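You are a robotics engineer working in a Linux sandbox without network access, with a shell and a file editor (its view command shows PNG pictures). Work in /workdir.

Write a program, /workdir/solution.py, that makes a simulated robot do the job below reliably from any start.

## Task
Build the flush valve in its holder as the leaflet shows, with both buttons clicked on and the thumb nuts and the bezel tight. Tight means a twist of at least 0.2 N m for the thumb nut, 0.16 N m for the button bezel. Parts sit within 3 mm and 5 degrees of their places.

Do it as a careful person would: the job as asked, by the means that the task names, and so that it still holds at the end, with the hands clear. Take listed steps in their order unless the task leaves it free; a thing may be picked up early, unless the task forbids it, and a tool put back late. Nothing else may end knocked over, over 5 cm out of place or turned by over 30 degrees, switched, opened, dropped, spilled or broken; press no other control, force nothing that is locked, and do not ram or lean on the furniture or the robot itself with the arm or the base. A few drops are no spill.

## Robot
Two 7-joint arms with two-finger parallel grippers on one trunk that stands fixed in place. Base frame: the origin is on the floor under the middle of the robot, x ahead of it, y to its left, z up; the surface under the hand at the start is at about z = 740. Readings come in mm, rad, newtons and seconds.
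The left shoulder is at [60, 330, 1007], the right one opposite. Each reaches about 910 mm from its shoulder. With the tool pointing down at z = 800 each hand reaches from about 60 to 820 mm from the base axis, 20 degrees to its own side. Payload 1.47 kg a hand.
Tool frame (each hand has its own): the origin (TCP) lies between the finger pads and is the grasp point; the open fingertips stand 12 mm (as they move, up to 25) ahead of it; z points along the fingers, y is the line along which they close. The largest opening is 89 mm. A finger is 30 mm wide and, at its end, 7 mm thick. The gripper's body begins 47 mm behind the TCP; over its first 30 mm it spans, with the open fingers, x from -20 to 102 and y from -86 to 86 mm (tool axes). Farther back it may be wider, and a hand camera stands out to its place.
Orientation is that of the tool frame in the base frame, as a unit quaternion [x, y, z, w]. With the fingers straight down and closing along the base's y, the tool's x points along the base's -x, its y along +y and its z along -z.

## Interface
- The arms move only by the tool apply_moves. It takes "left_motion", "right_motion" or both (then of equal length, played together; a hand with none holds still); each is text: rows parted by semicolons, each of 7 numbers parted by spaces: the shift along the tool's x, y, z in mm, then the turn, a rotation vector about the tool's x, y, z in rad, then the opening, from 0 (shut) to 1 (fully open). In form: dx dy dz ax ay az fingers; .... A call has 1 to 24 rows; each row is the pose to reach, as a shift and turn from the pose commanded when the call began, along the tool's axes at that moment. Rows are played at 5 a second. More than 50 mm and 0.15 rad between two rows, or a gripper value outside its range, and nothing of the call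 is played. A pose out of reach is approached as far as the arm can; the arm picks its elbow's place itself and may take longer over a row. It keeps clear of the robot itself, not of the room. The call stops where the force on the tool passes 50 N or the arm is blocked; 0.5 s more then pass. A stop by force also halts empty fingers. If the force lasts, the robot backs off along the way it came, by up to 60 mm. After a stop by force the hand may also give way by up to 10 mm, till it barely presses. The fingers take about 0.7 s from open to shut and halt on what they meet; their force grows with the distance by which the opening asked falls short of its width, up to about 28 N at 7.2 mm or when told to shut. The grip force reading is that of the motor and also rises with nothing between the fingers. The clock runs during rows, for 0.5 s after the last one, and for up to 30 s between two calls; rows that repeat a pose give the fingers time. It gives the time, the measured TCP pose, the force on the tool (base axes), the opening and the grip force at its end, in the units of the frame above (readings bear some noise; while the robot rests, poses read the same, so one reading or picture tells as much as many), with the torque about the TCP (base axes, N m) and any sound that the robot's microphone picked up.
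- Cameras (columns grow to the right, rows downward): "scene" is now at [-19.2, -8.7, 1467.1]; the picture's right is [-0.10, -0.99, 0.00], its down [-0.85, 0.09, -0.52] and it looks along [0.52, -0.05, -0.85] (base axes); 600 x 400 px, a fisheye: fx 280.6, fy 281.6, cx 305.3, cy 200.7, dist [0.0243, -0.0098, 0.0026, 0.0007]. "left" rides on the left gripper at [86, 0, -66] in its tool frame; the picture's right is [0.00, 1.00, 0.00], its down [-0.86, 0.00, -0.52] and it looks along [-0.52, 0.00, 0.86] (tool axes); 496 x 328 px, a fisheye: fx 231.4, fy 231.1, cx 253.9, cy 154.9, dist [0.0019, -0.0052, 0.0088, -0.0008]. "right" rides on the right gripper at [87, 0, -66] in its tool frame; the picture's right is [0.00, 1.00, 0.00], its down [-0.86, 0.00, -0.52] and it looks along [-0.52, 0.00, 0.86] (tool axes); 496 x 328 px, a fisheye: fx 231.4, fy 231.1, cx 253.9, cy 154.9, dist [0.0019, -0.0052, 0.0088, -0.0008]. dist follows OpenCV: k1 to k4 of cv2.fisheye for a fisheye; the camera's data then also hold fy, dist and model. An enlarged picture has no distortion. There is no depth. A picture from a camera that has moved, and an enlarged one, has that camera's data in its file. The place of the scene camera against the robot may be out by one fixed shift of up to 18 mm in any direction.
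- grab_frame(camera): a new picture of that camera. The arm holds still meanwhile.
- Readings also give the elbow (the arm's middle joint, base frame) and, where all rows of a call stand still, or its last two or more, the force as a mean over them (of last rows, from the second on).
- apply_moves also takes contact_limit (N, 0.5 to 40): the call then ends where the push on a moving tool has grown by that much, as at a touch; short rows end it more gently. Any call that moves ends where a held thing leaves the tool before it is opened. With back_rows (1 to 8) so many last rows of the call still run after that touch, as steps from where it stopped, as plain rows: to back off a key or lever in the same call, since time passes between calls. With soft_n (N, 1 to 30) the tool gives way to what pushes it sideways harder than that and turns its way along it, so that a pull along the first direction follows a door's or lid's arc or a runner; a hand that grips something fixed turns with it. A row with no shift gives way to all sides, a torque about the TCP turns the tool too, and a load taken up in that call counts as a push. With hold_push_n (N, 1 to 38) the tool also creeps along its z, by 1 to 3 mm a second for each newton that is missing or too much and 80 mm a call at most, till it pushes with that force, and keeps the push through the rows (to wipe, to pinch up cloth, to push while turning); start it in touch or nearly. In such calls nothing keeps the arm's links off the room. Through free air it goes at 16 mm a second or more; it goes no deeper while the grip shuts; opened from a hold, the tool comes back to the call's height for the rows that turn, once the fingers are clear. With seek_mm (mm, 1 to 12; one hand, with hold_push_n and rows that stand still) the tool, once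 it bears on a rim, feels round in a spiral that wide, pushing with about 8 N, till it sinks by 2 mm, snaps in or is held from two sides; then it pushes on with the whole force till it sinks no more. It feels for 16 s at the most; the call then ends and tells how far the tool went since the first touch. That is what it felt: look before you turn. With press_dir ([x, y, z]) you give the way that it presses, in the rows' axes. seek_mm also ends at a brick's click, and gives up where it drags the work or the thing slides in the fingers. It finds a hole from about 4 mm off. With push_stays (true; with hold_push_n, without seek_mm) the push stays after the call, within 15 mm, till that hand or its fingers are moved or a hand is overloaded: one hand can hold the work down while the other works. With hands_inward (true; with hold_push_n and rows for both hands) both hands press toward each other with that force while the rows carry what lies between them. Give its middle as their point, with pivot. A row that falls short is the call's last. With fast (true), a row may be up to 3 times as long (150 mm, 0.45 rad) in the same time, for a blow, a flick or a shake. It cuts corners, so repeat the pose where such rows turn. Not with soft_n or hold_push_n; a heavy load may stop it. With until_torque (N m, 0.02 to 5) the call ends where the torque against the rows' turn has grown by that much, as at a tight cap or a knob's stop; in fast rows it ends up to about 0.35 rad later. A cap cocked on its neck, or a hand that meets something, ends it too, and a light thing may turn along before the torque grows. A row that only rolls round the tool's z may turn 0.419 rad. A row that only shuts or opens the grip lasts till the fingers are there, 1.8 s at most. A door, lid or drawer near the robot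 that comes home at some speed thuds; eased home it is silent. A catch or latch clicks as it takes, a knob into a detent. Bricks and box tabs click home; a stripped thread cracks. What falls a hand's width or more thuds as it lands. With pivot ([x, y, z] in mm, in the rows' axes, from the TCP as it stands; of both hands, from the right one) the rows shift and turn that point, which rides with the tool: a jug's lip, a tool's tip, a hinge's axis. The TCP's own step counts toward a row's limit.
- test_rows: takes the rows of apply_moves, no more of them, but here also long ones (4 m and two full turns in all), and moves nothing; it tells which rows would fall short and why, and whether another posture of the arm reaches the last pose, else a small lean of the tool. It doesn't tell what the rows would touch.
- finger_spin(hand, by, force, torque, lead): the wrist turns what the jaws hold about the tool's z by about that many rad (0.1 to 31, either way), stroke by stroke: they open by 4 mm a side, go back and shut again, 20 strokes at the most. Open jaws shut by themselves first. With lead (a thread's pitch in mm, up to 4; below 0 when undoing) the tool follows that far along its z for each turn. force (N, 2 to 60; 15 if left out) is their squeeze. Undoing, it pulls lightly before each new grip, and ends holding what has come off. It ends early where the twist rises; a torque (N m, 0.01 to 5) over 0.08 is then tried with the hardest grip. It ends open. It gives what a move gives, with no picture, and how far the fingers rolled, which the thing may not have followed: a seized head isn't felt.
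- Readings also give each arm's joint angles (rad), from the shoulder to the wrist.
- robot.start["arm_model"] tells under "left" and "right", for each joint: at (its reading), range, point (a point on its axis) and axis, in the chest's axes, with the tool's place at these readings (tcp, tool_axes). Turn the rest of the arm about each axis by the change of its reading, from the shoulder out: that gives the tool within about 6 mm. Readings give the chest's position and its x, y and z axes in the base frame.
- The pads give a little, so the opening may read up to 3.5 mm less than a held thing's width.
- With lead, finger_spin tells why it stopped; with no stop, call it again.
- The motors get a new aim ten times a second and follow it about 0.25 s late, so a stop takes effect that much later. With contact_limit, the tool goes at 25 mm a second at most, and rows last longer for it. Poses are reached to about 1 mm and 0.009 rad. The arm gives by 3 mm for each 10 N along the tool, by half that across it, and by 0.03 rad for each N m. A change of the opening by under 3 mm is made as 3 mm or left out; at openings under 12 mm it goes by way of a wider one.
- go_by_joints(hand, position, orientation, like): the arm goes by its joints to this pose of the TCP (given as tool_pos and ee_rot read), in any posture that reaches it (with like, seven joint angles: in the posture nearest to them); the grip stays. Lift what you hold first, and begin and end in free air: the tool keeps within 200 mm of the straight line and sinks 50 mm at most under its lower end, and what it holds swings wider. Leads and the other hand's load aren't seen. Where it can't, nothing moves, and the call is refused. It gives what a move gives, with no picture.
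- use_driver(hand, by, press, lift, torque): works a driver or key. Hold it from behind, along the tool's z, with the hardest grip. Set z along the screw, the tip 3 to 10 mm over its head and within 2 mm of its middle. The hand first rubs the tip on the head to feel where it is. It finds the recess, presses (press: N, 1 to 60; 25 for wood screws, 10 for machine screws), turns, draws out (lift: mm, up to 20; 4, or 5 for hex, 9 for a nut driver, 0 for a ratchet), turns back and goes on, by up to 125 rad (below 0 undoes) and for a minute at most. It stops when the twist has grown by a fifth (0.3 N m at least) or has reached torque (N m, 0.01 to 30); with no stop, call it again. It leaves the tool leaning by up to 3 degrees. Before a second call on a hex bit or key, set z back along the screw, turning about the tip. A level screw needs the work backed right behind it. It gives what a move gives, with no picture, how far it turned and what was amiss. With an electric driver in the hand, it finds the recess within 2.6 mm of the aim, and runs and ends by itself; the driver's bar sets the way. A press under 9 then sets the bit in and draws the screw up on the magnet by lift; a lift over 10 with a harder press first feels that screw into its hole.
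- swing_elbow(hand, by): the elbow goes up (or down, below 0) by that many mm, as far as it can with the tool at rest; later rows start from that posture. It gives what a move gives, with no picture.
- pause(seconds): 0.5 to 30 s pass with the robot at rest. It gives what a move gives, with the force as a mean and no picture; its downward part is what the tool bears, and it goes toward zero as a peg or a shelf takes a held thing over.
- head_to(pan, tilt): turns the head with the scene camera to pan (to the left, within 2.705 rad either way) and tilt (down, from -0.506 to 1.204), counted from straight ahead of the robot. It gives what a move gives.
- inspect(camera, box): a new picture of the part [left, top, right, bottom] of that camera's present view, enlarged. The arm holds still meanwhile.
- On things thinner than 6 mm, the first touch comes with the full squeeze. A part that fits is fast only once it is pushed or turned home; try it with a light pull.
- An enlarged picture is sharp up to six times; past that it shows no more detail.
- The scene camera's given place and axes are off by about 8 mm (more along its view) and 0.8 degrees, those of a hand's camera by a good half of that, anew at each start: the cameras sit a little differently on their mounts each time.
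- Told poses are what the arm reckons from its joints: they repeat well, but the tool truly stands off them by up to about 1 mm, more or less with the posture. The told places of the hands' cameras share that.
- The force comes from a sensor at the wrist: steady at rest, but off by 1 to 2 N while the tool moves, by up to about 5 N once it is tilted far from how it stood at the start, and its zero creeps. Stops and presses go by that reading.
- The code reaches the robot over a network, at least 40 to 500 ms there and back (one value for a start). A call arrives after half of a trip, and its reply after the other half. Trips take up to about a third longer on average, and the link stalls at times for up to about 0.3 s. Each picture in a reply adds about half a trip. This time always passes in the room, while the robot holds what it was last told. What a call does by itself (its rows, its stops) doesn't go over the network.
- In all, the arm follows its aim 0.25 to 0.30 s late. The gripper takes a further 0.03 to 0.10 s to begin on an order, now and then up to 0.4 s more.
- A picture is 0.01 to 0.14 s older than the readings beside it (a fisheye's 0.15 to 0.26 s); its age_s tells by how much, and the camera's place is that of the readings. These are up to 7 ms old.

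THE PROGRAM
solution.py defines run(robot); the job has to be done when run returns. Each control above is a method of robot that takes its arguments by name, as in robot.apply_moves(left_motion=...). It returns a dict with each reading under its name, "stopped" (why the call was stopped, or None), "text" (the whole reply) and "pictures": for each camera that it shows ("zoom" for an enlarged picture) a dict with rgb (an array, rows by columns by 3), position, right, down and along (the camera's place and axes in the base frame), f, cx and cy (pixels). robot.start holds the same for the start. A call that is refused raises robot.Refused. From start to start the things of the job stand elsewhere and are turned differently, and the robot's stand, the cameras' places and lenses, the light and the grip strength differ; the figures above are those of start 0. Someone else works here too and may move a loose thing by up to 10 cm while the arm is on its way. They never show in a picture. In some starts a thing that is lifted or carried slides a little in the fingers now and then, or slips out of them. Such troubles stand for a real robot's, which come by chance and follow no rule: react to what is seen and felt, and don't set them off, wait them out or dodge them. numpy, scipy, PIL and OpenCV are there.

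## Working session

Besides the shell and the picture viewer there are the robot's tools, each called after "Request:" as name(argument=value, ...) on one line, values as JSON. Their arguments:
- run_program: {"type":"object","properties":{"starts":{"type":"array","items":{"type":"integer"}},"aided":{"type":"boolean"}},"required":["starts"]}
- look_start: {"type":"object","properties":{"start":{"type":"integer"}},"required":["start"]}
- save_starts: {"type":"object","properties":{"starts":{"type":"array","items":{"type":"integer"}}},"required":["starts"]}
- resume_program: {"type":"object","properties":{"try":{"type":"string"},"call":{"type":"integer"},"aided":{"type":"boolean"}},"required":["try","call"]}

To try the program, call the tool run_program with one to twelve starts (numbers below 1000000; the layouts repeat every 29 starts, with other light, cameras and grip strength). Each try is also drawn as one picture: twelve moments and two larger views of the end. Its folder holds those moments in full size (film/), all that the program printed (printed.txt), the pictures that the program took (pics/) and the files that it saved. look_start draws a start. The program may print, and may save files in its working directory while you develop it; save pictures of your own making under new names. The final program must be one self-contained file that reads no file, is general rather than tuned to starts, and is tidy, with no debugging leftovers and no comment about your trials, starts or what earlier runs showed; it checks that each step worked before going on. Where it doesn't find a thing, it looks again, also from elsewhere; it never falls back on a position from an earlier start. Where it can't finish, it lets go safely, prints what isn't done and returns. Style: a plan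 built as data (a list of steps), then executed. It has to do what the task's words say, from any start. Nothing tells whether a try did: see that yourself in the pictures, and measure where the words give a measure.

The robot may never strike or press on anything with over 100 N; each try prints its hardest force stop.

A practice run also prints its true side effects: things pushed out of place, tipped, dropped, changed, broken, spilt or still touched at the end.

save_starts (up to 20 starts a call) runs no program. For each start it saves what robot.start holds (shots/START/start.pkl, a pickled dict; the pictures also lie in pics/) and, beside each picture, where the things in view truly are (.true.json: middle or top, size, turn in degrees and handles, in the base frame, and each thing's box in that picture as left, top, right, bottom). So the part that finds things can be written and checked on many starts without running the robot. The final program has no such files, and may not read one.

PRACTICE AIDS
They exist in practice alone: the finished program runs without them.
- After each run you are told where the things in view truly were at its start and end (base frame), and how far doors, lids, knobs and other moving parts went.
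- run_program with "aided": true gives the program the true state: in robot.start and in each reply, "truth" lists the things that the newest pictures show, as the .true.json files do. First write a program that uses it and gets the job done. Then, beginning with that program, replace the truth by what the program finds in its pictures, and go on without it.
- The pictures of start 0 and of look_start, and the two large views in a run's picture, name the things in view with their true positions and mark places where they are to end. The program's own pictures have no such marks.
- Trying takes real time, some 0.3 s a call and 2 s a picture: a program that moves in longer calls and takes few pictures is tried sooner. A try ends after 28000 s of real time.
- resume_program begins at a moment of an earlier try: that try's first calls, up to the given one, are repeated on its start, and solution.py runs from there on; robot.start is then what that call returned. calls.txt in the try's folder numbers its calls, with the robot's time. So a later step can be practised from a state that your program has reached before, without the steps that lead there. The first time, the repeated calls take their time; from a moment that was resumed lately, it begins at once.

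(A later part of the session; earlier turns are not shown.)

Request:
run_program(starts=[1451,1452,1454,1455,1457,1458,1460,1461,1464,1465,1467,1468], aided=false)

```text
start 1451: the program did not end by itself; ended at 33 s after 13 calls; force stops 0; side effects: none; picture: runs/057_start1451/film.png
truly, at the start (base frame, mm): valve seal middle [526.0, 300.0, 748.0], turned -134.0 degrees; overflow tube middle [783.0, 192.0, 789.0], turned 77.0 degrees; large float middle [670.0, 258.0, 753.0], turned 144.0 degrees; float collar middle [751.0, 390.0, 747.0], turned 13.0 degrees; small float middle [586.0, 412.0, 751.0], turned 132.0 degrees; float collar middle [479.0, 396.0, 747.0], turned -159.0 degrees; column spacer middle [447.0, -70.0, 790.0], turned -84.0 degrees; push rod middle [565.0, -166.0, 763.0], turned -90.0 degrees; column spacer middle [700.0, 74.0, 790.0], turned 35.0 degrees; push rod middle [565.0, -214.0, 763.0], turned -90.0 degrees; valve bridge middle [461.0, 165.0, 755.0], turned 32.0 degrees; thumb nut middle [496.0, -140.0, 747.0], turned -173.0 degrees; thumb nut middle [683.0, -293.0, 747.0], turned -156.0 degrees; small flush button middle [703.0, -116.0, 749.0], turned 86.0 degrees; large flush button middle [556.0, -313.0, 752.0], turned 172.0 degrees; button bezel middle [525.0, -55.0, 756.0], turned 163.0 degrees
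truly, at the end (base frame, mm): valve seal middle [526.0, 300.0, 748.0], turned -134.0 degrees; overflow tube middle [783.0, 192.0, 789.0], turned 77.0 degrees; large float middle [670.0, 258.0, 753.0], turned 144.0 degrees; float collar middle [751.0, 390.0, 747.0], turned 13.0 degrees; small float middle [586.0, 412.0, 751.0], turned 132.0 degrees; float collar middle [479.0, 396.0, 747.0], turned -159.0 degrees; column spacer middle [447.0, -70.0, 790.0], turned -84.0 degrees; push rod middle [565.0, -166.0, 763.0], turned -90.0 degrees; column spacer middle [700.0, 74.0, 790.0], turned 35.0 degrees; push rod middle [565.0, -214.0, 763.0], turned -90.0 degrees; valve bridge middle [461.0, 165.0, 755.0], turned 32.0 degrees; thumb nut middle [496.0, -140.0, 747.0], turned -173.0 degrees; thumb nut middle [683.0, -293.0, 747.0], turned -156.0 degrees; small flush button middle [703.0, -116.0, 749.0], turned 86.0 degrees; large flush button middle [556.0, -313.0, 752.0], turned 172.0 degrees; button bezel middle [525.0, -55.0, 756.0], turned 163.0 degrees

start 1452: the program ran to its end; ended at 1942 s after 933 calls; force stops 0; side effects: none; picture: runs/057_start1452/film.png
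truly, at the start (base frame, mm): valve seal middle [429.0, -53.0, 748.0], turned 3.0 degrees; overflow tube middle [763.0, 130.0, 789.0], turned 60.0 degrees; large float middle [670.0, 169.0, 753.0], turned -87.0 degrees; float collar middle [702.0, 5.0, 747.0], turned -163.0 degrees; small float middle [625.0, 385.0, 751.0], turned 167.0 degrees; float collar middle [602.0, 243.0, 747.0], turned 121.0 degrees; column spacer middle [753.0, -259.0, 790.0], turned 64.0 degrees; push rod middle [565.0, -266.0, 763.0], turned -90.0 degrees; column spacer middle [449.0, -422.0, 790.0], turned -16.0 degrees; push rod middle [565.0, -314.0, 763.0], turned -90.0 degrees; valve bridge middle [466.0, 98.0, 755.0], turned 59.0 degrees; thumb nut middle [639.0, -182.0, 747.0], turned 171.0 degrees; thumb nut middle [505.0, -307.0, 747.0], turned -151.0 degrees; small flush button middle [525.0, -140.0, 749.0], turned -87.0 degrees; large flush button middle [753.0, -381.0, 752.0], turned 99.0 degrees; button bezel middle [819.0, -152.0, 756.0], turned 10.0 degrees
truly, at the end (base frame, mm): valve seal middle [594.0, 0.0, 790.0], turned 21.0 degrees; overflow tube middle [594.0, 0.0, 835.0], turned 45.0 degrees; large float middle [594.0, 0.0, 805.0], turned -103.0 degrees; float collar middle [594.0, 0.0, 825.0], turned -177.0 degrees; small float middle [594.0, 0.0, 844.0], turned 139.0 degrees; float collar middle [594.0, 0.0, 862.0], turned 105.0 degrees; column spacer middle [594.0, 62.0, 826.0], turned 96.0 degrees; push rod middle [595.0, 12.0, 907.0], turned -59.0 degrees; column spacer middle [596.0, -72.0, 826.0], turned 30.0 degrees; push rod middle [594.0, -12.0, 907.0], turned -12.0 degrees; valve bridge middle [595.0, -5.0, 891.0], turned -89.0 degrees; thumb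 nut middle [594.0, 61.0, 892.0], turned -172.0 degrees; thumb nut middle [596.0, -73.0, 892.0], turned -133.0 degrees; small flush button middle [594.0, 12.0, 919.0], turned -89.0 degrees; large flush button middle [595.0, -9.0, 919.0], turned -91.0 degrees; button bezel middle [594.0, 0.0, 912.0], turned 26.0 degrees
done: find the holder and the parts
done: make room about the holder
done: push the seal onto its seat
done: put the overflow tube on the seal
done: put the large float on the tube
done: put the first collar on the tube
done: put the small float on the tube
done: put the second collar on the tube
done: put a spacer on its column
done: put a spacer on its column
done: put the bridge on the columns
done: put a thumb nut on its column
done: tighten the thumb nut
done: put a thumb nut on its column
done: tighten the thumb nut
done: put a push rod into the bridge
put a push rod into the bridge: the push rod has slipped out of the fingers
done: put a push rod into the bridge
put the large button on its rod: the large flush button has slipped out of the fingers
done: put the large button on its rod
done: click the button on
done: put the small button on its rod
done: click the button on
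done: put the bezel over the buttons
done: tighten the bezel
done: let go and take the hands clear

start 1454: the program ran to its end; ended at 1507 s after 767 calls; force stops 0; side effects: none; picture: runs/057_start1454/film.png
truly, at the start (base frame, mm): valve seal middle [582.0, 289.0, 748.0], turned -54.0 degrees; overflow tube middle [479.0, 427.0, 789.0], turned -122.0 degrees; large float middle [677.0, 400.0, 753.0], turned -38.0 degrees; float collar middle [439.0, 288.0, 747.0], turned -69.0 degrees; small float middle [530.0, 181.0, 751.0], turned 74.0 degrees; float collar middle [666.0, 281.0, 747.0], turned 6.0 degrees; column spacer middle [455.0, -290.0, 790.0], turned -123.0 degrees; push rod middle [565.0, -216.0, 763.0], turned -90.0 degrees; column spacer middle [718.0, -53.0, 790.0], turned 148.0 degrees; push rod middle [565.0, -264.0, 763.0], turned -90.0 degrees; valve bridge middle [482.0, 35.0, 755.0], turned 72.0 degrees; thumb nut middle [518.0, -84.0, 747.0], turned -163.0 degrees; thumb nut middle [644.0, 166.0, 747.0], turned -87.0 degrees; small flush button middle [524.0, -411.0, 749.0], turned -146.0 degrees; large flush button middle [590.0, -84.0, 752.0], turned -107.0 degrees; button bezel middle [710.0, -139.0, 756.0], turned -60.0 degrees
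truly, at the end (base frame, mm): valve seal middle [595.0, 50.0, 790.0], turned -84.0 degrees; overflow tube middle [595.0, 50.0, 835.0], turned -166.0 degrees; large float middle [595.0, 49.0, 805.0], turned -67.0 degrees; float collar middle [595.0, 49.0, 863.0], turned -81.0 degrees; small float middle [595.0, 49.0, 844.0], turned 47.0 degrees; float collar middle [596.0, 49.0, 826.0], turned -21.0 degrees; column spacer middle [595.0, -22.0, 826.0], turned -95.0 degrees; push rod middle [595.0, 62.0, 907.0], turned -60.0 degrees; column spacer middle [594.0, 111.0, 826.0], turned 164.0 degrees; push rod middle [595.0, 38.0, 907.0], turned -16.0 degrees; valve bridge middle [595.0, 45.0, 891.0], turned -89.0 degrees; thumb nut middle [596.0, -22.0, 892.0], turned 170.0 degrees; thumb nut middle [594.0, 112.0, 892.0], turned -69.0 degrees; small flush button middle [594.0, 63.0, 919.0], turned -88.0 degrees; large flush button middle [595.0, 41.0, 919.0], turned -89.0 degrees; button bezel middle [594.0, 50.0, 912.0], turned -43.0 degrees
done: find the holder and the parts
make room about the holder: the large flush button does not lie as it seemed to
done: make room about the holder
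done: push the seal onto its seat
done: put the overflow tube on the seal
done: put the large float on the tube
done: put the first collar on the tube
done: put the small float on the tube
done: put the second collar on the tube
done: put a spacer on its column
done: put a spacer on its column
done: put the bridge on the columns
done: put a thumb nut on its column
done: tighten the thumb nut
done: put a thumb nut on its column
done: tighten the thumb nut
done: put a push rod into the bridge
done: put a push rod into the bridge
done: put the large button on its rod
done: click the button on
done: put the small button on its rod
done: click the button on
done: put the bezel over the buttons
done: tighten the bezel
done: let go and take the hands clear

start 1455: the program did not end by itself; ended at 874 s after 448 calls; force stops 0; side effects: none; picture: runs/057_start1455/film.png
truly, at the start (base frame, mm): valve seal middle [531.0, 480.0, 748.0], turned 168.0 degrees; overflow tube middle [494.0, 259.0, 789.0], turned -74.0 degrees; large float middle [413.0, 441.0, 753.0], turned 0.0 degrees; float collar middle [632.0, 472.0, 747.0], turned 88.0 degrees; small float middle [606.0, 348.0, 751.0], turned 124.0 degrees; float collar middle [759.0, 368.0, 747.0], turned 62.0 degrees; column spacer middle [506.0, -106.0, 790.0], turned -65.0 degrees; push rod middle [565.0, -166.0, 763.0], turned -90.0 degrees; column spacer middle [656.0, -251.0, 790.0], turned 121.0 degrees; valve bridge middle [466.0, 55.0, 755.0], turned -62.0 degrees; thumb nut middle [831.0, -113.0, 747.0], turned -80.0 degrees; thumb nut middle [731.0, 215.0, 747.0], turned -119.0 degrees; small flush button middle [511.0, -266.0, 749.0], turned 20.0 degrees; large flush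 button middle [454.0, -235.0, 752.0], turned -82.0 degrees; button bezel middle [728.0, 12.0, 756.0], turned -116.0 degrees; valve base middle [595.0, 95.0, 822.0], turned -90.0 degrees
truly, at the end (base frame, mm): 
done: find the holder and the parts
done: make room about the holder
done: push the seal onto its seat
done: put the overflow tube on the seal
done: put the large float on the tube
done: put the first collar on the tube
done: put the small float on the tube
done: put the second collar on the tube
done: put a spacer on its column
done: put a spacer on its column
done: put the bridge on the columns
done: put a thumb nut on its column
done: tighten the thumb nut
put a thumb nut on its column: the thumb nut has slipped out of the fingers

start 1457: the program ran to its end; ended at 1571 s after 754 calls; force stops 0; side effects: none; picture: runs/057_start1457/film.png
truly, at the start (base frame, mm): valve seal middle [641.0, 200.0, 748.0], turned -147.0 degrees; overflow tube middle [625.0, -96.0, 789.0], turned 103.0 degrees; large float middle [763.0, 382.0, 753.0], turned -24.0 degrees; float collar middle [611.0, 389.0, 747.0], turned -178.0 degrees; small float middle [483.0, 250.0, 751.0], turned 134.0 degrees; float collar middle [764.0, 117.0, 747.0], turned -173.0 degrees; column spacer middle [535.0, -185.0, 790.0], turned -156.0 degrees; push rod middle [615.0, -216.0, 763.0], turned -90.0 degrees; column spacer middle [559.0, -358.0, 790.0], turned -81.0 degrees; push rod middle [615.0, -264.0, 763.0], turned -90.0 degrees; valve bridge middle [521.0, 113.0, 755.0], turned 121.0 degrees; thumb nut middle [730.0, -106.0, 747.0], turned 17.0 degrees; thumb nut middle [826.0, -289.0, 747.0], turned -118.0 degrees; small flush button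 middle [458.0, -226.0, 749.0], turned 55.0 degrees; large flush button middle [506.0, -122.0, 752.0], turned 33.0 degrees; button bezel middle [693.0, -172.0, 756.0], turned -2.0 degrees
truly, at the end (base frame, mm): valve seal middle [644.0, 50.0, 790.0], turned -158.0 degrees; overflow tube middle [645.0, 49.0, 835.0], turned 118.0 degrees; large float middle [644.0, 50.0, 805.0], turned -23.0 degrees; float collar middle [645.0, 49.0, 862.0], turned 154.0 degrees; small float middle [644.0, 49.0, 844.0], turned 119.0 degrees; float collar middle [645.0, 50.0, 825.0], turned 173.0 degrees; column spacer middle [643.0, 111.0, 826.0], turned -126.0 degrees; push rod middle [644.0, 62.0, 907.0], turned -73.0 degrees; column spacer middle [646.0, -23.0, 826.0], turned -47.0 degrees; push rod middle [644.0, 38.0, 907.0], turned -32.0 degrees; valve bridge middle [644.0, 45.0, 891.0], turned -89.0 degrees; thumb nut middle [644.0, 111.0, 892.0], turned 36.0 degrees; thumb nut middle [646.0, -23.0, 892.0], turned -98.0 degrees; small flush button middle [644.0, 62.0, 919.0], turned -90.0 degrees; large flush button middle [644.0, 40.0, 919.0], turned -89.0 degrees; button bezel middle [644.0, 50.0, 912.0], turned 16.0 degrees
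done: find the holder and the parts
done: make room about the holder
done: push the seal onto its seat
done: put the overflow tube on the seal
done: put the large float on the tube
done: put the first collar on the tube
done: put the small float on the tube
done: put the second collar on the tube
done: put a spacer on its column
done: put a spacer on its column
done: put the bridge on the columns
done: put a thumb nut on its column
done: tighten the thumb nut
done: put a thumb nut on its column
done: tighten the thumb nut
done: put a push rod into the bridge
done: put a push rod into the bridge
done: put the large button on its rod
done: click the button on
done: put the small button on its rod
done: click the button on
done: put the bezel over the buttons
done: tighten the bezel
done: let go and take the hands clear

start 1458: the program ran to its end; ended at 1438 s after 757 calls; force stops 0; side effects: none; picture: runs/057_start1458/film.png
truly, at the start (base frame, mm): valve seal middle [429.0, 224.0, 748.0], turned -100.0 degrees; overflow tube middle [593.0, 276.0, 789.0], turned 100.0 degrees; large float middle [484.0, 326.0, 753.0], turned 16.0 degrees; float collar middle [641.0, 375.0, 747.0], turned 167.0 degrees; small float middle [450.0, 408.0, 751.0], turned 22.0 degrees; float collar middle [512.0, 222.0, 747.0], turned 50.0 degrees; column spacer middle [472.0, -82.0, 790.0], turned 149.0 degrees; push rod middle [565.0, -116.0, 763.0], turned -90.0 degrees; column spacer middle [650.0, 27.0, 790.0], turned 81.0 degrees; push rod middle [565.0, -164.0, 763.0], turned -90.0 degrees; valve bridge middle [457.0, 88.0, 755.0], turned -18.0 degrees; thumb nut middle [411.0, -184.0, 747.0], turned -136.0 degrees; thumb nut middle [420.0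, -49.0, 747.0], turned -23.0 degrees; small flush button middle [742.0, 52.0, 749.0], turned -45.0 degrees; large flush button middle [614.0, -46.0, 752.0], turned -157.0 degrees; button bezel middle [763.0, -36.0, 756.0], turned -131.0 degrees
truly, at the end (base frame, mm): valve seal middle [594.0, 150.0, 790.0], turned -114.0 degrees; overflow tube middle [595.0, 150.0, 835.0], turned 99.0 degrees; large float middle [594.0, 151.0, 805.0], turned 3.0 degrees; float collar middle [595.0, 151.0, 862.0], turned 152.0 degrees; small float middle [595.0, 151.0, 844.0], turned -7.0 degrees; float collar middle [595.0, 151.0, 825.0], turned 8.0 degrees; column spacer middle [596.0, 78.0, 826.0], turned 166.0 degrees; push rod middle [595.0, 162.0, 907.0], turned -60.0 degrees; column spacer middle [593.0, 212.0, 826.0], turned 94.0 degrees; push rod middle [595.0, 138.0, 907.0], turned -105.0 degrees; valve bridge middle [595.0, 145.0, 891.0], turned -89.0 degrees; thumb nut middle [596.0, 78.0, 892.0], turned -120.0 degrees; thumb nut middle [594.0, 212.0, 892.0], turned -22.0 degrees; small flush button middle [594.0, 162.0, 919.0], turned -89.0 degrees; large flush button middle [595.0, 140.0, 919.0], turned -90.0 degrees; button bezel middle [595.0, 150.0, 912.0], turned -115.0 degrees
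done: find the holder and the parts
done: make room about the holder
done: push the seal onto its seat
done: put the overflow tube on the seal
put the large float on the tube: the large float does not lie as it seemed to
done: put the large float on the tube
done: put the first collar on the tube
done: put the small float on the tube
done: put the second collar on the tube
done: put a spacer on its column
done: put a spacer on its column
done: put the bridge on the columns
done: put a thumb nut on its column
done: tighten the thumb nut
done: put a thumb nut on its column
done: tighten the thumb nut
done: put a push rod into the bridge
done: put a push rod into the bridge
done: put the large button on its rod
done: click the button on
done: put the small button on its rod
done: click the button on
done: put the bezel over the buttons
done: tighten the bezel
done: let go and take the hands clear

start 1460: the program ran to its end; ended at 1600 s after 758 calls; force stops 0; side effects: none; picture: runs/057_start1460/film.png
truly, at the start (base frame, mm): valve seal middle [687.0, 81.0, 748.0], turned -70.0 degrees; overflow tube middle [551.0, 89.0, 789.0], turned 41.0 degrees; large float middle [519.0, 358.0, 753.0], turned 141.0 degrees; float collar middle [589.0, 265.0, 747.0], turned 65.0 degrees; small float middle [635.0, 187.0, 751.0], turned -117.0 degrees; float collar middle [787.0, -91.0, 747.0], turned 32.0 degrees; column spacer middle [489.0, -173.0, 790.0], turned -8.0 degrees; push rod middle [565.0, -316.0, 763.0], turned -90.0 degrees; column spacer middle [526.0, -90.0, 790.0], turned 106.0 degrees; push rod middle [565.0, -364.0, 763.0], turned -90.0 degrees; valve bridge middle [686.0, -247.0, 755.0], turned 71.0 degrees; thumb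 nut middle [414.0, -13.0, 747.0], turned -31.0 degrees; thumb nut middle [499.0, -250.0, 747.0], turned -153.0 degrees; small flush button middle [533.0, -426.0, 749.0], turned 15.0 degrees; large flush button middle [665.0, -419.0, 752.0], turned -100.0 degrees; button bezel middle [572.0, -514.0, 756.0], turned 55.0 degrees
truly, at the end (base frame, mm): valve seal middle [594.0, -50.0, 790.0], turned -84.0 degrees; overflow tube middle [594.0, -50.0, 835.0], turned 28.0 degrees; large float middle [594.0, -50.0, 805.0], turned 100.0 degrees; float collar middle [594.0, -50.0, 863.0], turned 38.0 degrees; small float middle [594.0, -50.0, 844.0], turned -130.0 degrees; float collar middle [594.0, -50.0, 826.0], turned 65.0 degrees; column spacer middle [596.0, -121.0, 826.0], turned 3.0 degrees; push rod middle [594.0, -38.0, 907.0], turned -58.0 degrees; column spacer middle [594.0, 11.0, 826.0], turned 121.0 degrees; push rod middle [594.0, -62.0, 907.0], turned -13.0 degrees; valve bridge middle [594.0, -55.0, 891.0], turned -89.0 degrees; thumb nut middle [594.0, 12.0, 892.0], turned -42.0 degrees; thumb nut middle [596.0, -122.0, 892.0], turned -162.0 degrees; small flush button middle [594.0, -37.0, 919.0], turned -89.0 degrees; large flush button middle [594.0, -59.0, 919.0], turned -89.0 degrees; button bezel middle [594.0, -50.0, 912.0], turned 101.0 degrees
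done: find the holder and the parts
done: make room about the holder
done: push the seal onto its seat
done: put the overflow tube on the seal
done: put the large float on the tube
done: put the first collar on the tube
done: put the small float on the tube
done: put the second collar on the tube
done: put a spacer on its column
done: put a spacer on its column
done: put the bridge on the columns
done: put a thumb nut on its column
done: tighten the thumb nut
done: put a thumb nut on its column
done: tighten the thumb nut
done: put a push rod into the bridge
done: put a push rod into the bridge
done: put the large button on its rod
done: click the button on
done: put the small button on its rod
done: click the button on
done: put the bezel over the buttons
done: tighten the bezel
done: let go and take the hands clear

start 1461: the program ran to its end; ended at 1472 s after 752 calls; force stops 0; side effects: none; picture: runs/057_start1461/film.png
truly, at the start (base frame, mm): valve seal middle [635.0, 209.0, 748.0], turned 110.0 degrees; overflow tube middle [733.0, 243.0, 789.0], turned -25.0 degrees; large float middle [431.0, 26.0, 753.0], turned 117.0 degrees; float collar middle [731.0, 121.0, 747.0], turned 71.0 degrees; small float middle [494.0, 290.0, 751.0], turned 96.0 degrees; float collar middle [479.0, 206.0, 747.0], turned 107.0 degrees; column spacer middle [766.0, -272.0, 790.0], turned -101.0 degrees; push rod middle [565.0, -216.0, 763.0], turned -90.0 degrees; column spacer middle [503.0, 49.0, 790.0], turned 154.0 degrees; push rod middle [565.0, -264.0, 763.0], turned -90.0 degrees; valve bridge middle [467.0, -123.0, 755.0], turned -149.0 degrees; thumb nut middle [669.0, -196.0, 747.0], turned 117.0 degrees; thumb nut middle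 [798.0, 55.0, 747.0], turned -51.0 degrees; small flush button middle [465.0, -273.0, 749.0], turned 106.0 degrees; large flush button middle [642.0, -81.0, 752.0], turned 4.0 degrees; button bezel middle [739.0, -50.0, 756.0], turned -152.0 degrees
truly, at the end (base frame, mm): valve seal middle [594.0, 49.0, 790.0], turned 96.0 degrees; overflow tube middle [594.0, 49.0, 835.0], turned -22.0 degrees; large float middle [594.0, 48.0, 805.0], turned 105.0 degrees; float collar middle [594.0, 49.0, 825.0], turned 69.0 degrees; small float middle [593.0, 49.0, 844.0], turned 69.0 degrees; float collar middle [593.0, 49.0, 862.0], turned 95.0 degrees; column spacer middle [596.0, -23.0, 826.0], turned -72.0 degrees; push rod middle [595.0, 61.0, 907.0], turned -57.0 degrees; column spacer middle [594.0, 111.0, 826.0], turned 168.0 degrees; push rod middle [595.0, 37.0, 907.0], turned -31.0 degrees; valve bridge middle [595.0, 44.0, 891.0], turned -89.0 degrees; thumb nut middle [596.0, -23.0, 892.0], turned 121.0 degrees; thumb nut middle [594.0, 111.0, 892.0], turned -93.0 degrees; small flush button middle [595.0, 61.0, 919.0], turned -89.0 degrees; large flush button middle [595.0, 39.0, 919.0], turned -91.0 degrees; button bezel middle [595.0, 49.0, 912.0], turned -135.0 degrees
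done: find the holder and the parts
done: make room about the holder
done: push the seal onto its seat
done: put the overflow tube on the seal
done: put the large float on the tube
done: put the first collar on the tube
done: put the small float on the tube
done: put the second collar on the tube
done: put a spacer on its column
done: put a spacer on its column
done: put the bridge on the columns
done: put a thumb nut on its column
done: tighten the thumb nut
done: put a thumb nut on its column
done: tighten the thumb nut
done: put a push rod into the bridge
done: put a push rod into the bridge
done: put the large button on its rod
done: click the button on
done: put the small button on its rod
done: click the button on
done: put the bezel over the buttons
done: tighten the bezel
done: let go and take the hands clear

start 1464: the program ran to its end; ended at 1428 s after 758 calls; force stops 0; side effects: none; picture: runs/057_start1464/film.png
truly, at the start (base frame, mm): valve seal middle [365.0, 110.0, 748.0], turned -58.0 degrees; overflow tube middle [489.0, 220.0, 789.0], turned -32.0 degrees; large float middle [460.0, 369.0, 753.0], turned -77.0 degrees; float collar middle [631.0, 97.0, 747.0], turned -180.0 degrees; small float middle [549.0, 309.0, 751.0], turned 166.0 degrees; float collar middle [660.0, 14.0, 747.0], turned -154.0 degrees; column spacer middle [592.0, -143.0, 790.0], turned -146.0 degrees; push rod middle [515.0, -216.0, 763.0], turned -90.0 degrees; column spacer middle [656.0, -74.0, 790.0], turned 98.0 degrees; push rod middle [515.0, -264.0, 763.0], turned -90.0 degrees; valve bridge middle [450.0, -44.0, 755.0], turned -100.0 degrees; thumb nut middle [471.0, 135.0, 747.0], turned 40.0 degrees; thumb nut middle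 [377.0, -37.0, 747.0], turned 155.0 degrees; small flush button middle [457.0, -333.0, 749.0], turned -86.0 degrees; large flush button middle [427.0, -210.0, 752.0], turned -135.0 degrees; button bezel middle [694.0, -391.0, 756.0], turned 125.0 degrees
truly, at the end (base frame, mm): valve seal middle [544.0, 50.0, 790.0], turned -71.0 degrees; overflow tube middle [545.0, 50.0, 835.0], turned -44.0 degrees; large float middle [544.0, 51.0, 805.0], turned -108.0 degrees; float collar middle [544.0, 51.0, 825.0], turned 152.0 degrees; small float middle [544.0, 51.0, 844.0], turned 139.0 degrees; float collar middle [544.0, 50.0, 862.0], turned -164.0 degrees; column spacer middle [546.0, -22.0, 826.0], turned -134.0 degrees; push rod middle [545.0, 62.0, 907.0], turned -64.0 degrees; column spacer middle [544.0, 112.0, 826.0], turned 119.0 degrees; push rod middle [545.0, 38.0, 907.0], turned -31.0 degrees; valve bridge middle [545.0, 45.0, 891.0], turned -89.0 degrees; thumb nut middle [546.0, -22.0, 892.0], turned 29.0 degrees; thumb nut middle [544.0, 112.0, 892.0], turned 133.0 degrees; small flush button middle [545.0, 62.0, 919.0], turned -88.0 degrees; large flush button middle [545.0, 41.0, 919.0], turned -91.0 degrees; button bezel middle [545.0, 50.0, 912.0], turned 170.0 degrees
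done: find the holder and the parts
done: make room about the holder
done: push the seal onto its seat
done: put the overflow tube on the seal
done: put the large float on the tube
done: put the first collar on the tube
done: put the small float on the tube
done: put the second collar on the tube
done: put a spacer on its column
done: put a spacer on its column
done: put the bridge on the columns
done: put a thumb nut on its column
done: tighten the thumb nut
done: put a thumb nut on its column
done: tighten the thumb nut
done: put a push rod into the bridge
done: put a push rod into the bridge
done: put the large button on its rod
done: click the button on
done: put the small button on its rod
done: click the button on
done: put the bezel over the buttons
done: tighten the bezel
done: let go and take the hands clear

start 1465: the program ran to its end; ended at 1449 s after 768 calls; force stops 0; side effects: none; picture: runs/057_start1465/film.png
truly, at the start (base frame, mm): valve seal middle [625.0, 225.0, 748.0], turned 154.0 degrees; overflow tube middle [377.0, 355.0, 789.0], turned 82.0 degrees; large float middle [464.0, 446.0, 753.0], turned -94.0 degrees; float collar middle [716.0, 55.0, 747.0], turned 153.0 degrees; small float middle [494.0, 190.0, 751.0], turned 138.0 degrees; float collar middle [384.0, 220.0, 747.0], turned 29.0 degrees; column spacer middle [488.0, -134.0, 790.0], turned -43.0 degrees; column spacer middle [707.0, -171.0, 790.0], turned 65.0 degrees; push rod middle [515.0, -264.0, 763.0], turned -90.0 degrees; valve bridge middle [428.0, 39.0, 755.0], turned -62.0 degrees; thumb nut middle [580.0, -278.0, 747.0], turned 68.0 degrees; thumb nut middle [635.0, 103.0, 747.0], turned 43.0 degrees; small flush button middle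 [363.0, -263.0, 749.0], turned -177.0 degrees; large flush button middle [675.0, -276.0, 752.0], turned -77.0 degrees; button bezel middle [713.0, -379.0, 756.0], turned -116.0 degrees; valve base middle [545.0, 45.0, 822.0], turned -90.0 degrees
truly, at the end (base frame, mm): valve seal middle [544.0, 50.0, 790.0], turned 123.0 degrees; overflow tube middle [545.0, 50.0, 835.0], turned 50.0 degrees; large float middle [545.0, 50.0, 805.0], turned -136.0 degrees; float collar middle [545.0, 50.0, 825.0], turned 154.0 degrees; small float middle [545.0, 50.0, 844.0], turned 125.0 degrees; float collar middle [545.0, 50.0, 862.0], turned 19.0 degrees; column spacer middle [544.0, 111.0, 826.0], turned -26.0 degrees; column spacer middle [545.0, -22.0, 826.0], turned 79.0 degrees; push rod middle [545.0, 37.0, 907.0], turned -31.0 degrees; valve bridge middle [545.0, 44.0, 891.0], turned -89.0 degrees; thumb nut middle [546.0, -22.0, 892.0], turned 86.0 degrees; thumb nut middle [544.0, 112.0, 892.0], turned -28.0 degrees; small flush button middle [545.0, 62.0, 919.0], turned -88.0 degrees; large flush button middle [545.0, 40.0, 919.0], turned -90.0 degrees; button bezel middle [545.0, 49.0, 912.0], turned -70.0 degrees
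done: find the holder and the parts
done: make room about the holder
done: push the seal onto its seat
done: put the overflow tube on the seal
done: put the large float on the tube
done: put the first collar on the tube
done: put the small float on the tube
done: put the second collar on the tube
done: put a spacer on its column
done: put a spacer on its column
put the bridge on the columns: the valve bridge does not lie as it seemed to
done: put the bridge on the columns
done: put a thumb nut on its column
done: tighten the thumb nut
done: put a thumb nut on its column
done: tighten the thumb nut
done: put a push rod into the bridge
done: put a push rod into the bridge
done: put the large button on its rod
done: click the button on
done: put the small button on its rod
done: click the button on
done: put the bezel over the buttons
done: tighten the bezel
done: let go and take the hands clear

start 1467: the program ran to its end; ended at 1766 s after 845 calls; force stops 0; side effects: none; picture: runs/057_start1467/film.png
truly, at the start (base frame, mm): valve seal middle [643.0, 145.0, 748.0], turned -165.0 degrees; overflow tube middle [769.0, 178.0, 789.0], turned 148.0 degrees; large float middle [494.0, 198.0, 753.0], turned -145.0 degrees; float collar middle [606.0, -132.0, 747.0], turned 87.0 degrees; small float middle [442.0, 367.0, 751.0], turned -19.0 degrees; float collar middle [690.0, 53.0, 747.0], turned 28.0 degrees; column spacer middle [541.0, -196.0, 790.0], turned 23.0 degrees; push rod middle [565.0, -266.0, 763.0], turned -90.0 degrees; column spacer middle [466.0, -321.0, 790.0], turned 53.0 degrees; push rod middle [565.0, -314.0, 763.0], turned -90.0 degrees; valve bridge middle [459.0, -60.0, 755.0], turned 116.0 degrees; thumb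 nut middle [722.0, -275.0, 747.0], turned 3.0 degrees; thumb nut middle [496.0, 91.0, 747.0], turned 130.0 degrees; small flush button middle [436.0, -209.0, 749.0], turned 128.0 degrees; large flush button middle [498.0, -384.0, 752.0], turned -32.0 degrees; button bezel middle [677.0, -408.0, 756.0], turned -2.0 degrees
truly, at the end (base frame, mm): valve seal middle [595.0, 0.0, 790.0], turned 160.0 degrees; overflow tube middle [596.0, -1.0, 835.0], turned 149.0 degrees; large float middle [595.0, -1.0, 805.0], turned -157.0 degrees; float collar middle [595.0, 0.0, 862.0], turned 77.0 degrees; small float middle [595.0, 0.0, 844.0], turned -44.0 degrees; float collar middle [595.0, 0.0, 825.0], turned 18.0 degrees; column spacer middle [594.0, 62.0, 826.0], turned 42.0 degrees; push rod middle [595.0, 12.0, 907.0], turned -58.0 degrees; column spacer middle [596.0, -72.0, 826.0], turned 82.0 degrees; push rod middle [596.0, -12.0, 907.0], turned 115.0 degrees; valve bridge middle [595.0, -5.0, 891.0], turned -89.0 degrees; thumb nut middle [596.0, -73.0, 892.0], turned 6.0 degrees; thumb nut middle [594.0, 61.0, 892.0], turned 150.0 degrees; small flush button middle [595.0, 12.0, 919.0], turned -90.0 degrees; large flush button middle [595.0, -9.0, 919.0], turned -89.0 degrees; button bezel middle [595.0, 0.0, 912.0], turned 45.0 degrees
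done: find the holder and the parts
done: make room about the holder
done: push the seal onto its seat
done: put the overflow tube on the seal
done: put the large float on the tube
done: put the first collar on the tube
done: put the small float on the tube
done: put the second collar on the tube
done: put a spacer on its column
done: put a spacer on its column
done: put the bridge on the columns
done: put a thumb nut on its column
done: tighten the thumb nut
done: put a thumb nut on its column
done: tighten the thumb nut
done: put a push rod into the bridge
put a push rod into the bridge: the push rod has slipped out of the fingers
done: put a push rod into the bridge
done: put the large button on its rod
done: click the button on
done: put the small button on its rod
done: click the button on
done: put the bezel over the buttons
done: tighten the bezel
done: let go and take the hands clear

start 1468: the program ran to its end; ended at 1572 s after 776 calls; force stops 0; side effects: none; picture: runs/057_start1468/film.png
truly, at the start (base frame, mm): valve seal middle [329.0, 425.0, 748.0], turned -31.0 degrees; overflow tube middle [542.0, 132.0, 789.0], turned 143.0 degrees; large float middle [472.0, 307.0, 753.0], turned -143.0 degrees; float collar middle [325.0, 248.0, 747.0], turned -11.0 degrees; small float middle [477.0, 435.0, 751.0], turned -153.0 degrees; float collar middle [577.0, 235.0, 747.0], turned 41.0 degrees; column spacer middle [567.0, -213.0, 790.0], turned 170.0 degrees; push rod middle [415.0, -116.0, 763.0], turned -90.0 degrees; column spacer middle [559.0, -63.0, 790.0], turned 111.0 degrees; push rod middle [415.0, -164.0, 763.0], turned -90.0 degrees; valve bridge middle [325.0, 103.0, 755.0], turned -127.0 degrees; thumb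 nut middle [461.0, -14.0, 747.0], turned 65.0 degrees; thumb nut middle [650.0, 110.0, 747.0], turned 69.0 degrees; small flush button middle [334.0, -166.0, 749.0], turned 156.0 degrees; large flush button middle [327.0, -30.0, 752.0], turned 59.0 degrees; button bezel middle [433.0, -285.0, 756.0], turned 70.0 degrees
truly, at the end (base frame, mm): valve seal middle [445.0, 149.0, 790.0], turned -119.0 degrees; overflow tube middle [445.0, 149.0, 835.0], turned 143.0 degrees; large float middle [445.0, 149.0, 805.0], turned -142.0 degrees; float collar middle [445.0, 149.0, 825.0], turned -24.0 degrees; small float middle [445.0, 149.0, 844.0], turned 164.0 degrees; float collar middle [445.0, 149.0, 862.0], turned 32.0 degrees; column spacer middle [446.0, 77.0, 826.0], turned -158.0 degrees; push rod middle [445.0, 161.0, 907.0], turned -64.0 degrees; column spacer middle [443.0, 212.0, 826.0], turned 141.0 degrees; push rod middle [445.0, 137.0, 907.0], turned -44.0 degrees; valve bridge middle [445.0, 144.0, 891.0], turned -89.0 degrees; thumb nut middle [444.0, 211.0, 892.0], turned 66.0 degrees; thumb nut middle [446.0, 77.0, 892.0], turned 42.0 degrees; small flush button middle [444.0, 162.0, 919.0], turned -89.0 degrees; large flush button middle [445.0, 140.0, 919.0], turned -90.0 degrees; button bezel middle [445.0, 149.0, 912.0], turned 115.0 degrees
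done: find the holder and the parts
done: make room about the holder
done: push the seal onto its seat
done: put the overflow tube on the seal
done: put the large float on the tube
done: put the first collar on the tube
done: put the small float on the tube
done: put the second collar on the tube
done: put a spacer on its column
done: put a spacer on its column
done: put the bridge on the columns
done: put a thumb nut on its column
done: tighten the thumb nut
done: put a thumb nut on its column
done: tighten the thumb nut
done: put a push rod into the bridge
done: put a push rod into the bridge
done: put the large button on its rod
done: click the button on
done: put the small button on its rod
done: click the button on
done: put the bezel over the buttons
done: tighten the bezel
done: let go and take the hands clear
```

```bash
cd /workdir; for s in 1451 1455; do echo "=== $s"; ls -la runs/057_start$s; echo; tail -n 30 runs/057_start$s/printed.txt; echo; tail -n 16 runs/057_start$s/calls.txt | cut -c1-260; done; free -m; dmesg 2>/dev/null | tail -20
```

```text
=== 1451
total 1288
drwxr-xr-x   4 agent agent    4096 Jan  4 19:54 .
drwxr-xr-x 193 agent agent    4096 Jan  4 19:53 ..
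-rw-r--r--   1 agent agent     239 Jan  1  1970 calls.txt
drwxr-xr-x   2 agent agent    4096 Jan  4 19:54 film
-rw-r--r--   1 agent agent 1181838 Jan  1  1970 film.png
drwxr-xr-x   2 agent agent    4096 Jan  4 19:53 pics
-rw-r--r--   1 agent agent       0 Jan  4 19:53 printed.txt
-rw-r--r--   1 agent agent  113240 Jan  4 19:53 solution.py


1 5.1 s apply_moves
2 7.8 s apply_moves
3 13.1 s apply_moves
4 15.7 s apply_moves
5 17.2 s head_to
6 18.4 s pause
7 18.7 s inspect
8 19.0 s inspect
9 19.4 s inspect
10 19.9 s inspect
11 20.3 s inspect
12 20.7 s inspect
13 33.0 s test_rows
=== 1455
total 1612
drwxr-xr-x   4 agent agent    4096 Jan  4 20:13 .
drwxr-xr-x 193 agent agent    4096 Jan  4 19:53 ..
-rw-r--r--   1 agent agent    9729 Jan  1  1970 calls.txt
drwxr-xr-x   2 agent agent    4096 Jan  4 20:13 film
-rw-r--r--   1 agent agent 1502413 Jan  1  1970 film.png
drwxr-xr-x   2 agent agent    4096 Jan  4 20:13 pics
-rw-r--r--   1 agent agent     540 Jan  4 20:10 printed.txt
-rw-r--r--   1 agent agent  113240 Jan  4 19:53 solution.py

done: find the holder and the parts
done: make room about the holder
done: push the seal onto its seat
done: put the overflow tube on the seal
done: put the large float on the tube
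done: put the first collar on the tube
done: put the small float on the tube
done: put the second collar on the tube
done: put a spacer on its column
done: put a spacer on its column
done: put the bridge on the columns
done: put a thumb nut on its column
done: tighten the thumb nut
put a thumb nut on its column: the thumb nut has slipped out of the fingers

433 855.9 s apply_moves
434 857.2 s pause
435 857.6 s inspect
436 858.2 s test_rows
437 863.2 s apply_moves
438 864.5 s pause
439 864.8 s inspect
440 869.0 s apply_moves
441 870.3 s head_to
442 871.6 s pause
443 871.9 s inspect
444 872.3 s inspect
445 872.8 s inspect
446 873.3 s inspect
447 873.7 s inspect
448 874.2 s inspect
               total        used        free      shared  buff/cache   available
Mem:            3984         325        3678          13         209        3659
Swap:              0           0           0
```

```bash
cd /workdir && ls -ld --time-style=full-iso runs/057_*; ps aux --sort=-%mem | head -10; cmp solution.py /tmp/solution_057.py && echo same057
```

```text
drwxr-xr-x 4 agent agent 4096 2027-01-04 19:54:14.834385207 +0000 runs/057_start1451
drwxr-xr-x 4 agent agent 4096 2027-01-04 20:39:13.390514215 +0000 runs/057_start1452
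drwxr-xr-x 4 agent agent 4096 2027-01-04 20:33:58.138499144 +0000 runs/057_start1454
drwxr-xr-x 4 agent agent 4096 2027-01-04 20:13:35.730440705 +0000 runs/057_start1455
drwxr-xr-x 4 agent agent 4096 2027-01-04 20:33:04.786496594 +0000 runs/057_start1457
drwxr-xr-x 4 agent agent 4096 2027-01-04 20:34:15.986499997 +0000 runs/057_start1458
drwxr-xr-x 4 agent agent 4096 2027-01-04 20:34:46.150501439 +0000 runs/057_start1460
drwxr-xr-x 4 agent agent 4096 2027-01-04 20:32:41.498495480 +0000 runs/057_start1461
drwxr-xr-x 4 agent agent 4096 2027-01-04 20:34:24.938500425 +0000 runs/057_start1464
drwxr-xr-x 4 agent agent 4096 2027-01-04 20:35:51.558504566 +0000 runs/057_start1465
drwxr-xr-x 4 agent agent 4096 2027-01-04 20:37:21.110508847 +0000 runs/057_start1467
drwxr-xr-x 4 agent agent 4096 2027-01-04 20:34:13.450499876 +0000 runs/057_start1468
USER       PID %CPU %MEM    VSZ   RSS TTY      STAT START   TIME COMMAND
root         1  0.4  0.3  67588 14864 ?        S<Ll Jan03   6:46 /process_api --firecracker-init --addr 0.0.0.0:2024 --max-ws-buffer-size 32768 --block-local-connections --log-vsock-port 5002 --control-vsock-port 5001 --listen-vsock-port 2024 --tcp-readiness-only --auth-required
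agent    21567  0.0  0.1   7112  4236 ?        R    20:44   0:00 ps aux --sort=-%mem
agent     1257  0.0  0.0   6040  3512 ?        Ss   Jan03   0:00 bash /dev/fd/3
agent    21563  0.0  0.0   6040  3300 ?        S    20:44   0:00 bash /dev/fd/3
agent    21568  0.0  0.0   7696  3264 ?        S    20:44   0:00 head -10
agent    21564  0.0  0.0   5780  2876 ?        S    20:44   0:00 bash /dev/fd/3
root         2  0.0  0.0      0     0 ?        S    Jan03   0:00 [kthreadd]
same057
```

```bash
cd /workdir; sed -n 1,150p dev/src/60_table.py; cat dev/t_survey.py; cat dev/t_clue2.py
```

```text
# ---------------------------------------------------------------- what is on the table

CLEAR = 0.7  # the rating above which one view is proof enough


class Table:
    """What is known of the things on the table, and of the room between them."""

    CELL = 10.0
    CENTRE, HALF_X, HALF_Y = (650, 0), 500, 750

    def __init__(self, needed):
        self.needed = needed  # how many things of each shape there are
        self.block = None
        self.built = {}       # for each step that is done, the part as it sits in the valve
        self.loose = []
        self.clutter = []     # the leaflet, the wall and whatever else stands behind the work
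        self.cells = grid(self.CENTRE, self.HALF_X, self.HALF_Y, self.CELL)
        self.open = None      # the cells that are table top
        self.backdrop = None  # the view from which they were charted
        self.doubt = 0.0      # how much speaks for the buttons having been taken for each other

    @property
    def frame(self):
        return self.block.pose

    def things(self, without=None):
        return [body for body in (self.block, *self.built.values(), *self.loose) if body is not without]

    def obstacles(self, without=None):
        return self.things(without) + self.clutter

    def of(self, shape):
        return [body for body in self.loose if body.shape is shape]

    def missing(self, shape):
        return self.needed[shape] - sum(body.shape is shape for body in (*self.loose, *self.built.values()))

    def next_for(self, step):
        """The part to use for a step: near its place, and surely what it seems."""
        goal = self.frame @ step.place
        return min(self.of(step.shape), key=lambda body: apart(body.pose, goal) - 100 * body.rating, default=None)

    def swap(self, old, *new):
        self.loose = [body for body in self.loose if body is not old] + list(new)

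    def settle(self, step, sunk=False):
        """Notes a part as on its seat."""
        self.built[step] = step.body(raised(self.frame, -step.sinks if sunk else 0))

    def skew(self, step):
        """How far a part of the valve is turned from the way it should face."""
        return untwist(inv(step.body(self.frame).pose) @ self.built[step].pose)[5]

    def chart(self, view, smallest):
        """Maps the table top. Whatever is not known, and larger than `smallest`, counts as a tall obstacle."""
        self.backdrop, pixels = view, view.project(self.cells)
        plain = view.coloured('table') | (view.outreach(self.things()) < FAR)
        strange = ~(view.inside(pixels) & view.sample(plain, pixels))
        strange = np.uint8(strange).reshape(int(2 * self.HALF_Y / self.CELL) + 1, -1)
        strange = cv2.morphologyEx(strange, cv2.MORPH_CLOSE, np.ones((3, 3)))
        self.open = cv2.morphologyEx(strange, cv2.MORPH_OPEN, np.ones((int(smallest / self.CELL) | 1,) * 2)) == 0
        cells = self.cells[~self.open.ravel() & (self.cells[:, 0] > self.block.origin[0] + 110)]
        self.clutter = []
        for y in range(-650, 650, 50):
            behind = cells[(cells[:, 1] >= y) & (cells[:, 1] <= y + 50), 0]
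            if len(behind):
                screen = Prism(box(behind.min() - 5, behind.min() + 400, y, y + 50), 0, 270)
                self.clutter.append(Body(Shape('clutter', [screen]), shift(z=TABLE)))

    def on_top(self, places, border):
        """Those of the places that are on the table top and at least `border` inside its open part."""
        inside = cv2.distanceTransform(np.pad(np.uint8(self.open), 1), cv2.DIST_L2, 5)[1:-1, 1:-1] * self.CELL
        cell = np.rint((places[:, :2] - self.cells[0, :2]) / self.CELL).astype(int)
        column, row = np.clip(cell, 0, np.array(inside.shape[::-1]) - 1).T
        return places[inside[row, column] > border]

    def slots(self):
        """Where the rods stand in their rack."""
        return [carry(rack.pose, [0, SLOT_Y * end, 4]) for rack in self.of(RACK) for end in ENDS]

    def look_for(self, view, shape, count, others, fallen=False, least=0.42):
        """Up to `count` things of a shape that the view shows besides the others, the surest first."""
        places = self.on_top(grid(self.CENTRE, self.HALF_X, self.HALF_Y, 4 if shape is BRIDGE else 3), 15)
        if shape.colour == 'chrome':
            places = on_bare_top(view, shape, near_colour(view, view.coloured(shape.colour), shape, places), others)
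        found = [] if shape is ROD else find(view, shape, places, others, count, least=least)
        for slot in self.slots() if shape is ROD else ():
            found += find(view, ROD, grid(slot, 2, 2, 1, slot[2]), others + found, 1, [(0, 0)], least - 0.1)
        if fallen and not shape.period:
            found += find(view, shape, places, others, count, attitudes_of(shape, True), least)
        return sorted(found, key=lambda body: -body.rating)[:count]

    def gather(self, view, fallen=False, least=0.42):
        """Adds the things that are missing and show in the view."""
        for family in FAMILIES:
            found = [body for shape in family if self.missing(shape) > 0
                     for body in self.look_for(view, shape, self.missing(shape) + len(family) // 3,
                                               self.things(), fallen, least)]
            for body in sorted(found, key=lambda body: -body.rating):
                if self.missing(body.shape) > 0 and not any(overlap(body, other) for other in self.loose):
                    self.loose.append(body)

    def sort_buttons(self, view):
        """The two buttons look much alike. They swap names as soon as all the views so far speak for that."""
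        buttons = [body for body in self.loose if body.shape in TWINS]
        for body in buttons:
            others, places = self.things(body), grid(body.middle, 14, 14, 2, body.bounds[0][2])
            if in_plain_view(view, body, others):
                own, twin = (max([0.4] + [merit(view, seen, others) for seen in find(view, shape, places, others)])
                             for shape in (body.shape, TWINS[body.shape]))
                self.doubt += twin - own
        if self.doubt > 0 and not any(step.shape in TWINS for step in self.built):
            self.doubt = -self.doubt
            for body in buttons:
                place, twin = shift(*body.middle[:2], body.bounds[0][2]), TWINS[body.shape]
                self.swap(body, Body(twin, place @ twin.resting(*attitude(body.pose))))

    def strays(self, view, shape):
        """The pixels that have a shape's colour and that no known part accounts for; less surely on the grey base."""
        mask = view.coloured(shape.colour).copy()
        for colour in {body.shape.colour for body in self.things()} - {''}:
            covered = view.outreach([body for body in self.things() if body.shape.colour == colour]) < FAR
            mask &= cv2.dilate(np.uint8(covered), np.ones((5, 5))) * view.coloured(colour) == 0
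        return mask * np.where(view.outreach([Body(BASE, self.frame)]) < FAR, 0.4, 1.0)

    def clues(self, overview, shape):
        """Places at which the head sees a shape, or stray colour of it, above all where it showed none before."""
        seen = [body.middle for body in self.look_for(overview, shape, 1, self.things(), fallen=True)]
        changed = norm(overview.tints - self.backdrop.tints, axis=-1) > 0.25
        places = self.on_top(grid(self.CENTRE, self.HALF_X, 560, self.CELL, TABLE + 15), 0)
        amounts = overview.density(self.strays(overview, shape) * (0.1 + changed), places, shape.size)
        return seen + peaks(places, amounts / (1 + (norm(places - self.block.origin, axis=1) / 400) ** 2), 3, 90, 0.015)

    def examine(self, views, shape, place):
        """Adds a missing part, however it lies, if several views show it about a place."""
        middles = levels(self.on_top(grid(place, 120, 120, 6), 0)[:, :2], TABLE + np.arange(5, 200, 6))
        masks = [self.strays(view, shape) for view in views]
        amounts = np.mean([view.density(mask == 1, middles, shape.size) ** 0.5 for view, mask in zip(views, masks)], 0)
        found = [find_perched(views, masks, shape, middle, self.things())
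                 for middle in peaks(middles, amounts, 4, 0.7 * shape.size, 0.15)]
        found = [body for body in found if body.rating > 0.52 and len(self.on_top(body.middle[None], 15))]
        self.loose += sorted(found, key=lambda body: -body.rating)[:1]

    def spot(self, view, body, within, least=0.45, faith=0.12):
        """The thing as the view shows it near its known place, if it does; `faith` is that it has stayed as it was."""
        others, (yaw, tilt) = self.things(body), attitude(body.pose)
        turns = body.shape.period or 10 < abs(tilt) < 170
exec(open('/workdir/dev/tune.py').read().split("if __name__")[0])
NEED={SEAL:1,TUBE:1,LARGE_FLOAT:1,SMALL_FLOAT:1,COLLAR:2,NUT:2,SPACER:2,BRIDGE:1,ROD:2,LARGE_BUTTON:1,SMALL_BUTTON:1,BEZEL:1,RACK:1}
def report(tb,T):
    B=[true_body(t) for t in T if t['name'] in SH]; out=[]
    for b in tb.loose:
        if b.shape is RACK: continue
        t=min([x for x in B if x.shape is b.shape],key=lambda x:norm(x.middle-b.middle)); e=norm(t.middle-b.middle)
        a=norm(untwist(inv(t.pose)@b.pose)[3:]) if b.shape.period else abs(attitude(b.pose)[1])
        if e>10 or a>8 or b.rating<.55: out.append('%s e%.0f a%.0f r%.2f'%(b.shape.name,e,a,b.rating))
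    return out,[s.name for f in FAMILIES for s in f if tb.missing(s)]
if __name__=='__main__':
  for n in map(int,sys.argv[1:]) if sys.argv[1:] else STARTS:
    D=load(n); T=all_truth(D); C=holder_xy(T); t0=time.time()
    v=View(mosaic([d['pic'] for d in D if d['tag']=='tile']))
    H=find(v,HOLDER,grid((580,0),330,400,5),least=0.2)[0]; t1=time.time()
    Ht=Body(HOLDER,cal[n,'right' if n==5 else 'left'][1])
    E,_=calibrate([v],Ht,np.zeros(6),(12,12,15,.9,.9,.9))
    tb=Table(dict(NEED)); tb.block=Body(BLOCK,Ht.pose); tb.built={0:Body(BASE,Ht.pose)}
    tb.chart(v,95); tb.gather(v); tb.gather(v); tb.chart(v,50)
    print(n,'%.1f %.1fs'%(t1-t0,time.time()-t1),untwist(E),*report(tb,T),'back',int(min(c.bounds[0][0] for c in tb.clutter)-C[0]))
    pickle.dump([(b.shape.name,b.pose) for b in tb.loose]+[('open',tb.open)],open(f'/tmp/survey{n}.pkl','wb'))
    im=draw(v,tb.things(),others=tb.things())
    for c in tb.clutter: cv2.polylines(im,[np.int32(v.project(c.corners[:4]))],True,(255,255,0),2)
    for u in v.project(tb.cells[~tb.open.ravel()]): cv2.circle(im,tuple(np.int32(u)),1,(0,0,255),-1)
  show([im],size=1300)
exec(open('/workdir/dev/st.py').read())
import time
def novelties(tb, ov, shape):
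    def busy(v): return norm(v.flow(2), axis=-1) > 0.35
    known = cv2.dilate(np.uint8((ov.outreach(tb.things()) < FAR) | busy(tb.backdrop)), np.ones((7, 7))) > 0
    places = tb.on_top(grid(tb.CENTRE, tb.HALF_X, 560, tb.CELL, TABLE + 15), 0)
    a = ov.density(busy(ov) & ~known, places, shape.size)
    return [(p[:2].round().tolist(), round(float(a[(places==p).all(1)][0]),2)) for p in peaks(places, a, 2, 90, 0.015)]
for d in sorted(glob.glob('/workdir/runs/0[45]*/')):
    r=d.split('/')[-2]
    if not glob.glob(d+'log.txt') or not glob.glob(d+'v*.pkl') or not glob.glob(d+'pics/*_zoom.png'): continue
    L=open(d+'log.txt').read().split('\n')
    if not any('STEP 0 ' in l for l in L) or sum(l[11:].startswith('survey') for l in L)<2: continue
    O=overviews(r)
    for c,v,tb in O[1:]:
        name=[l for l in L if l[11:].startswith('SEARCH') and int(l[:4])<=c][-1][18:].split(' {')[0].strip()
        if name not in _SHAPES or _SHAPES[name].colour!='chrome': continue
        s=_SHAPES[name]; O[0][1].camera=O[0][1].told@(inv(v.told)@v.camera); tb.backdrop=O[0][1]
        if tb.backdrop.rgb.shape!=v.rgb.shape: print(r,'size differs'); continue
        vs=sorted(int(f[-8:-4]) for f in glob.glob(d+'v*.pkl')); D=pickle.load(open(d+'v%04d.pkl'%min([k for k in vs if k>c] or [vs[-1]]),'rb'))
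        tb.loose=[b for b in tb.loose if b.shape is not s]
        t=time.time(); f=tb.look_for(v,s,2,tb.things(),True); t=time.time()-t
        print(r,c,name[:12],'true',[x['centre'] for x in D['truth'] if x['name']==name],'clues',[p[:2].round().tolist() for p in tb.clues(v,s)],'find',[(b.middle[:2].round().tolist(),round(float(b.rating),2)) for b in f],'%.0fs'%t,'new',novelties(tb,v,s),flush=True)
```

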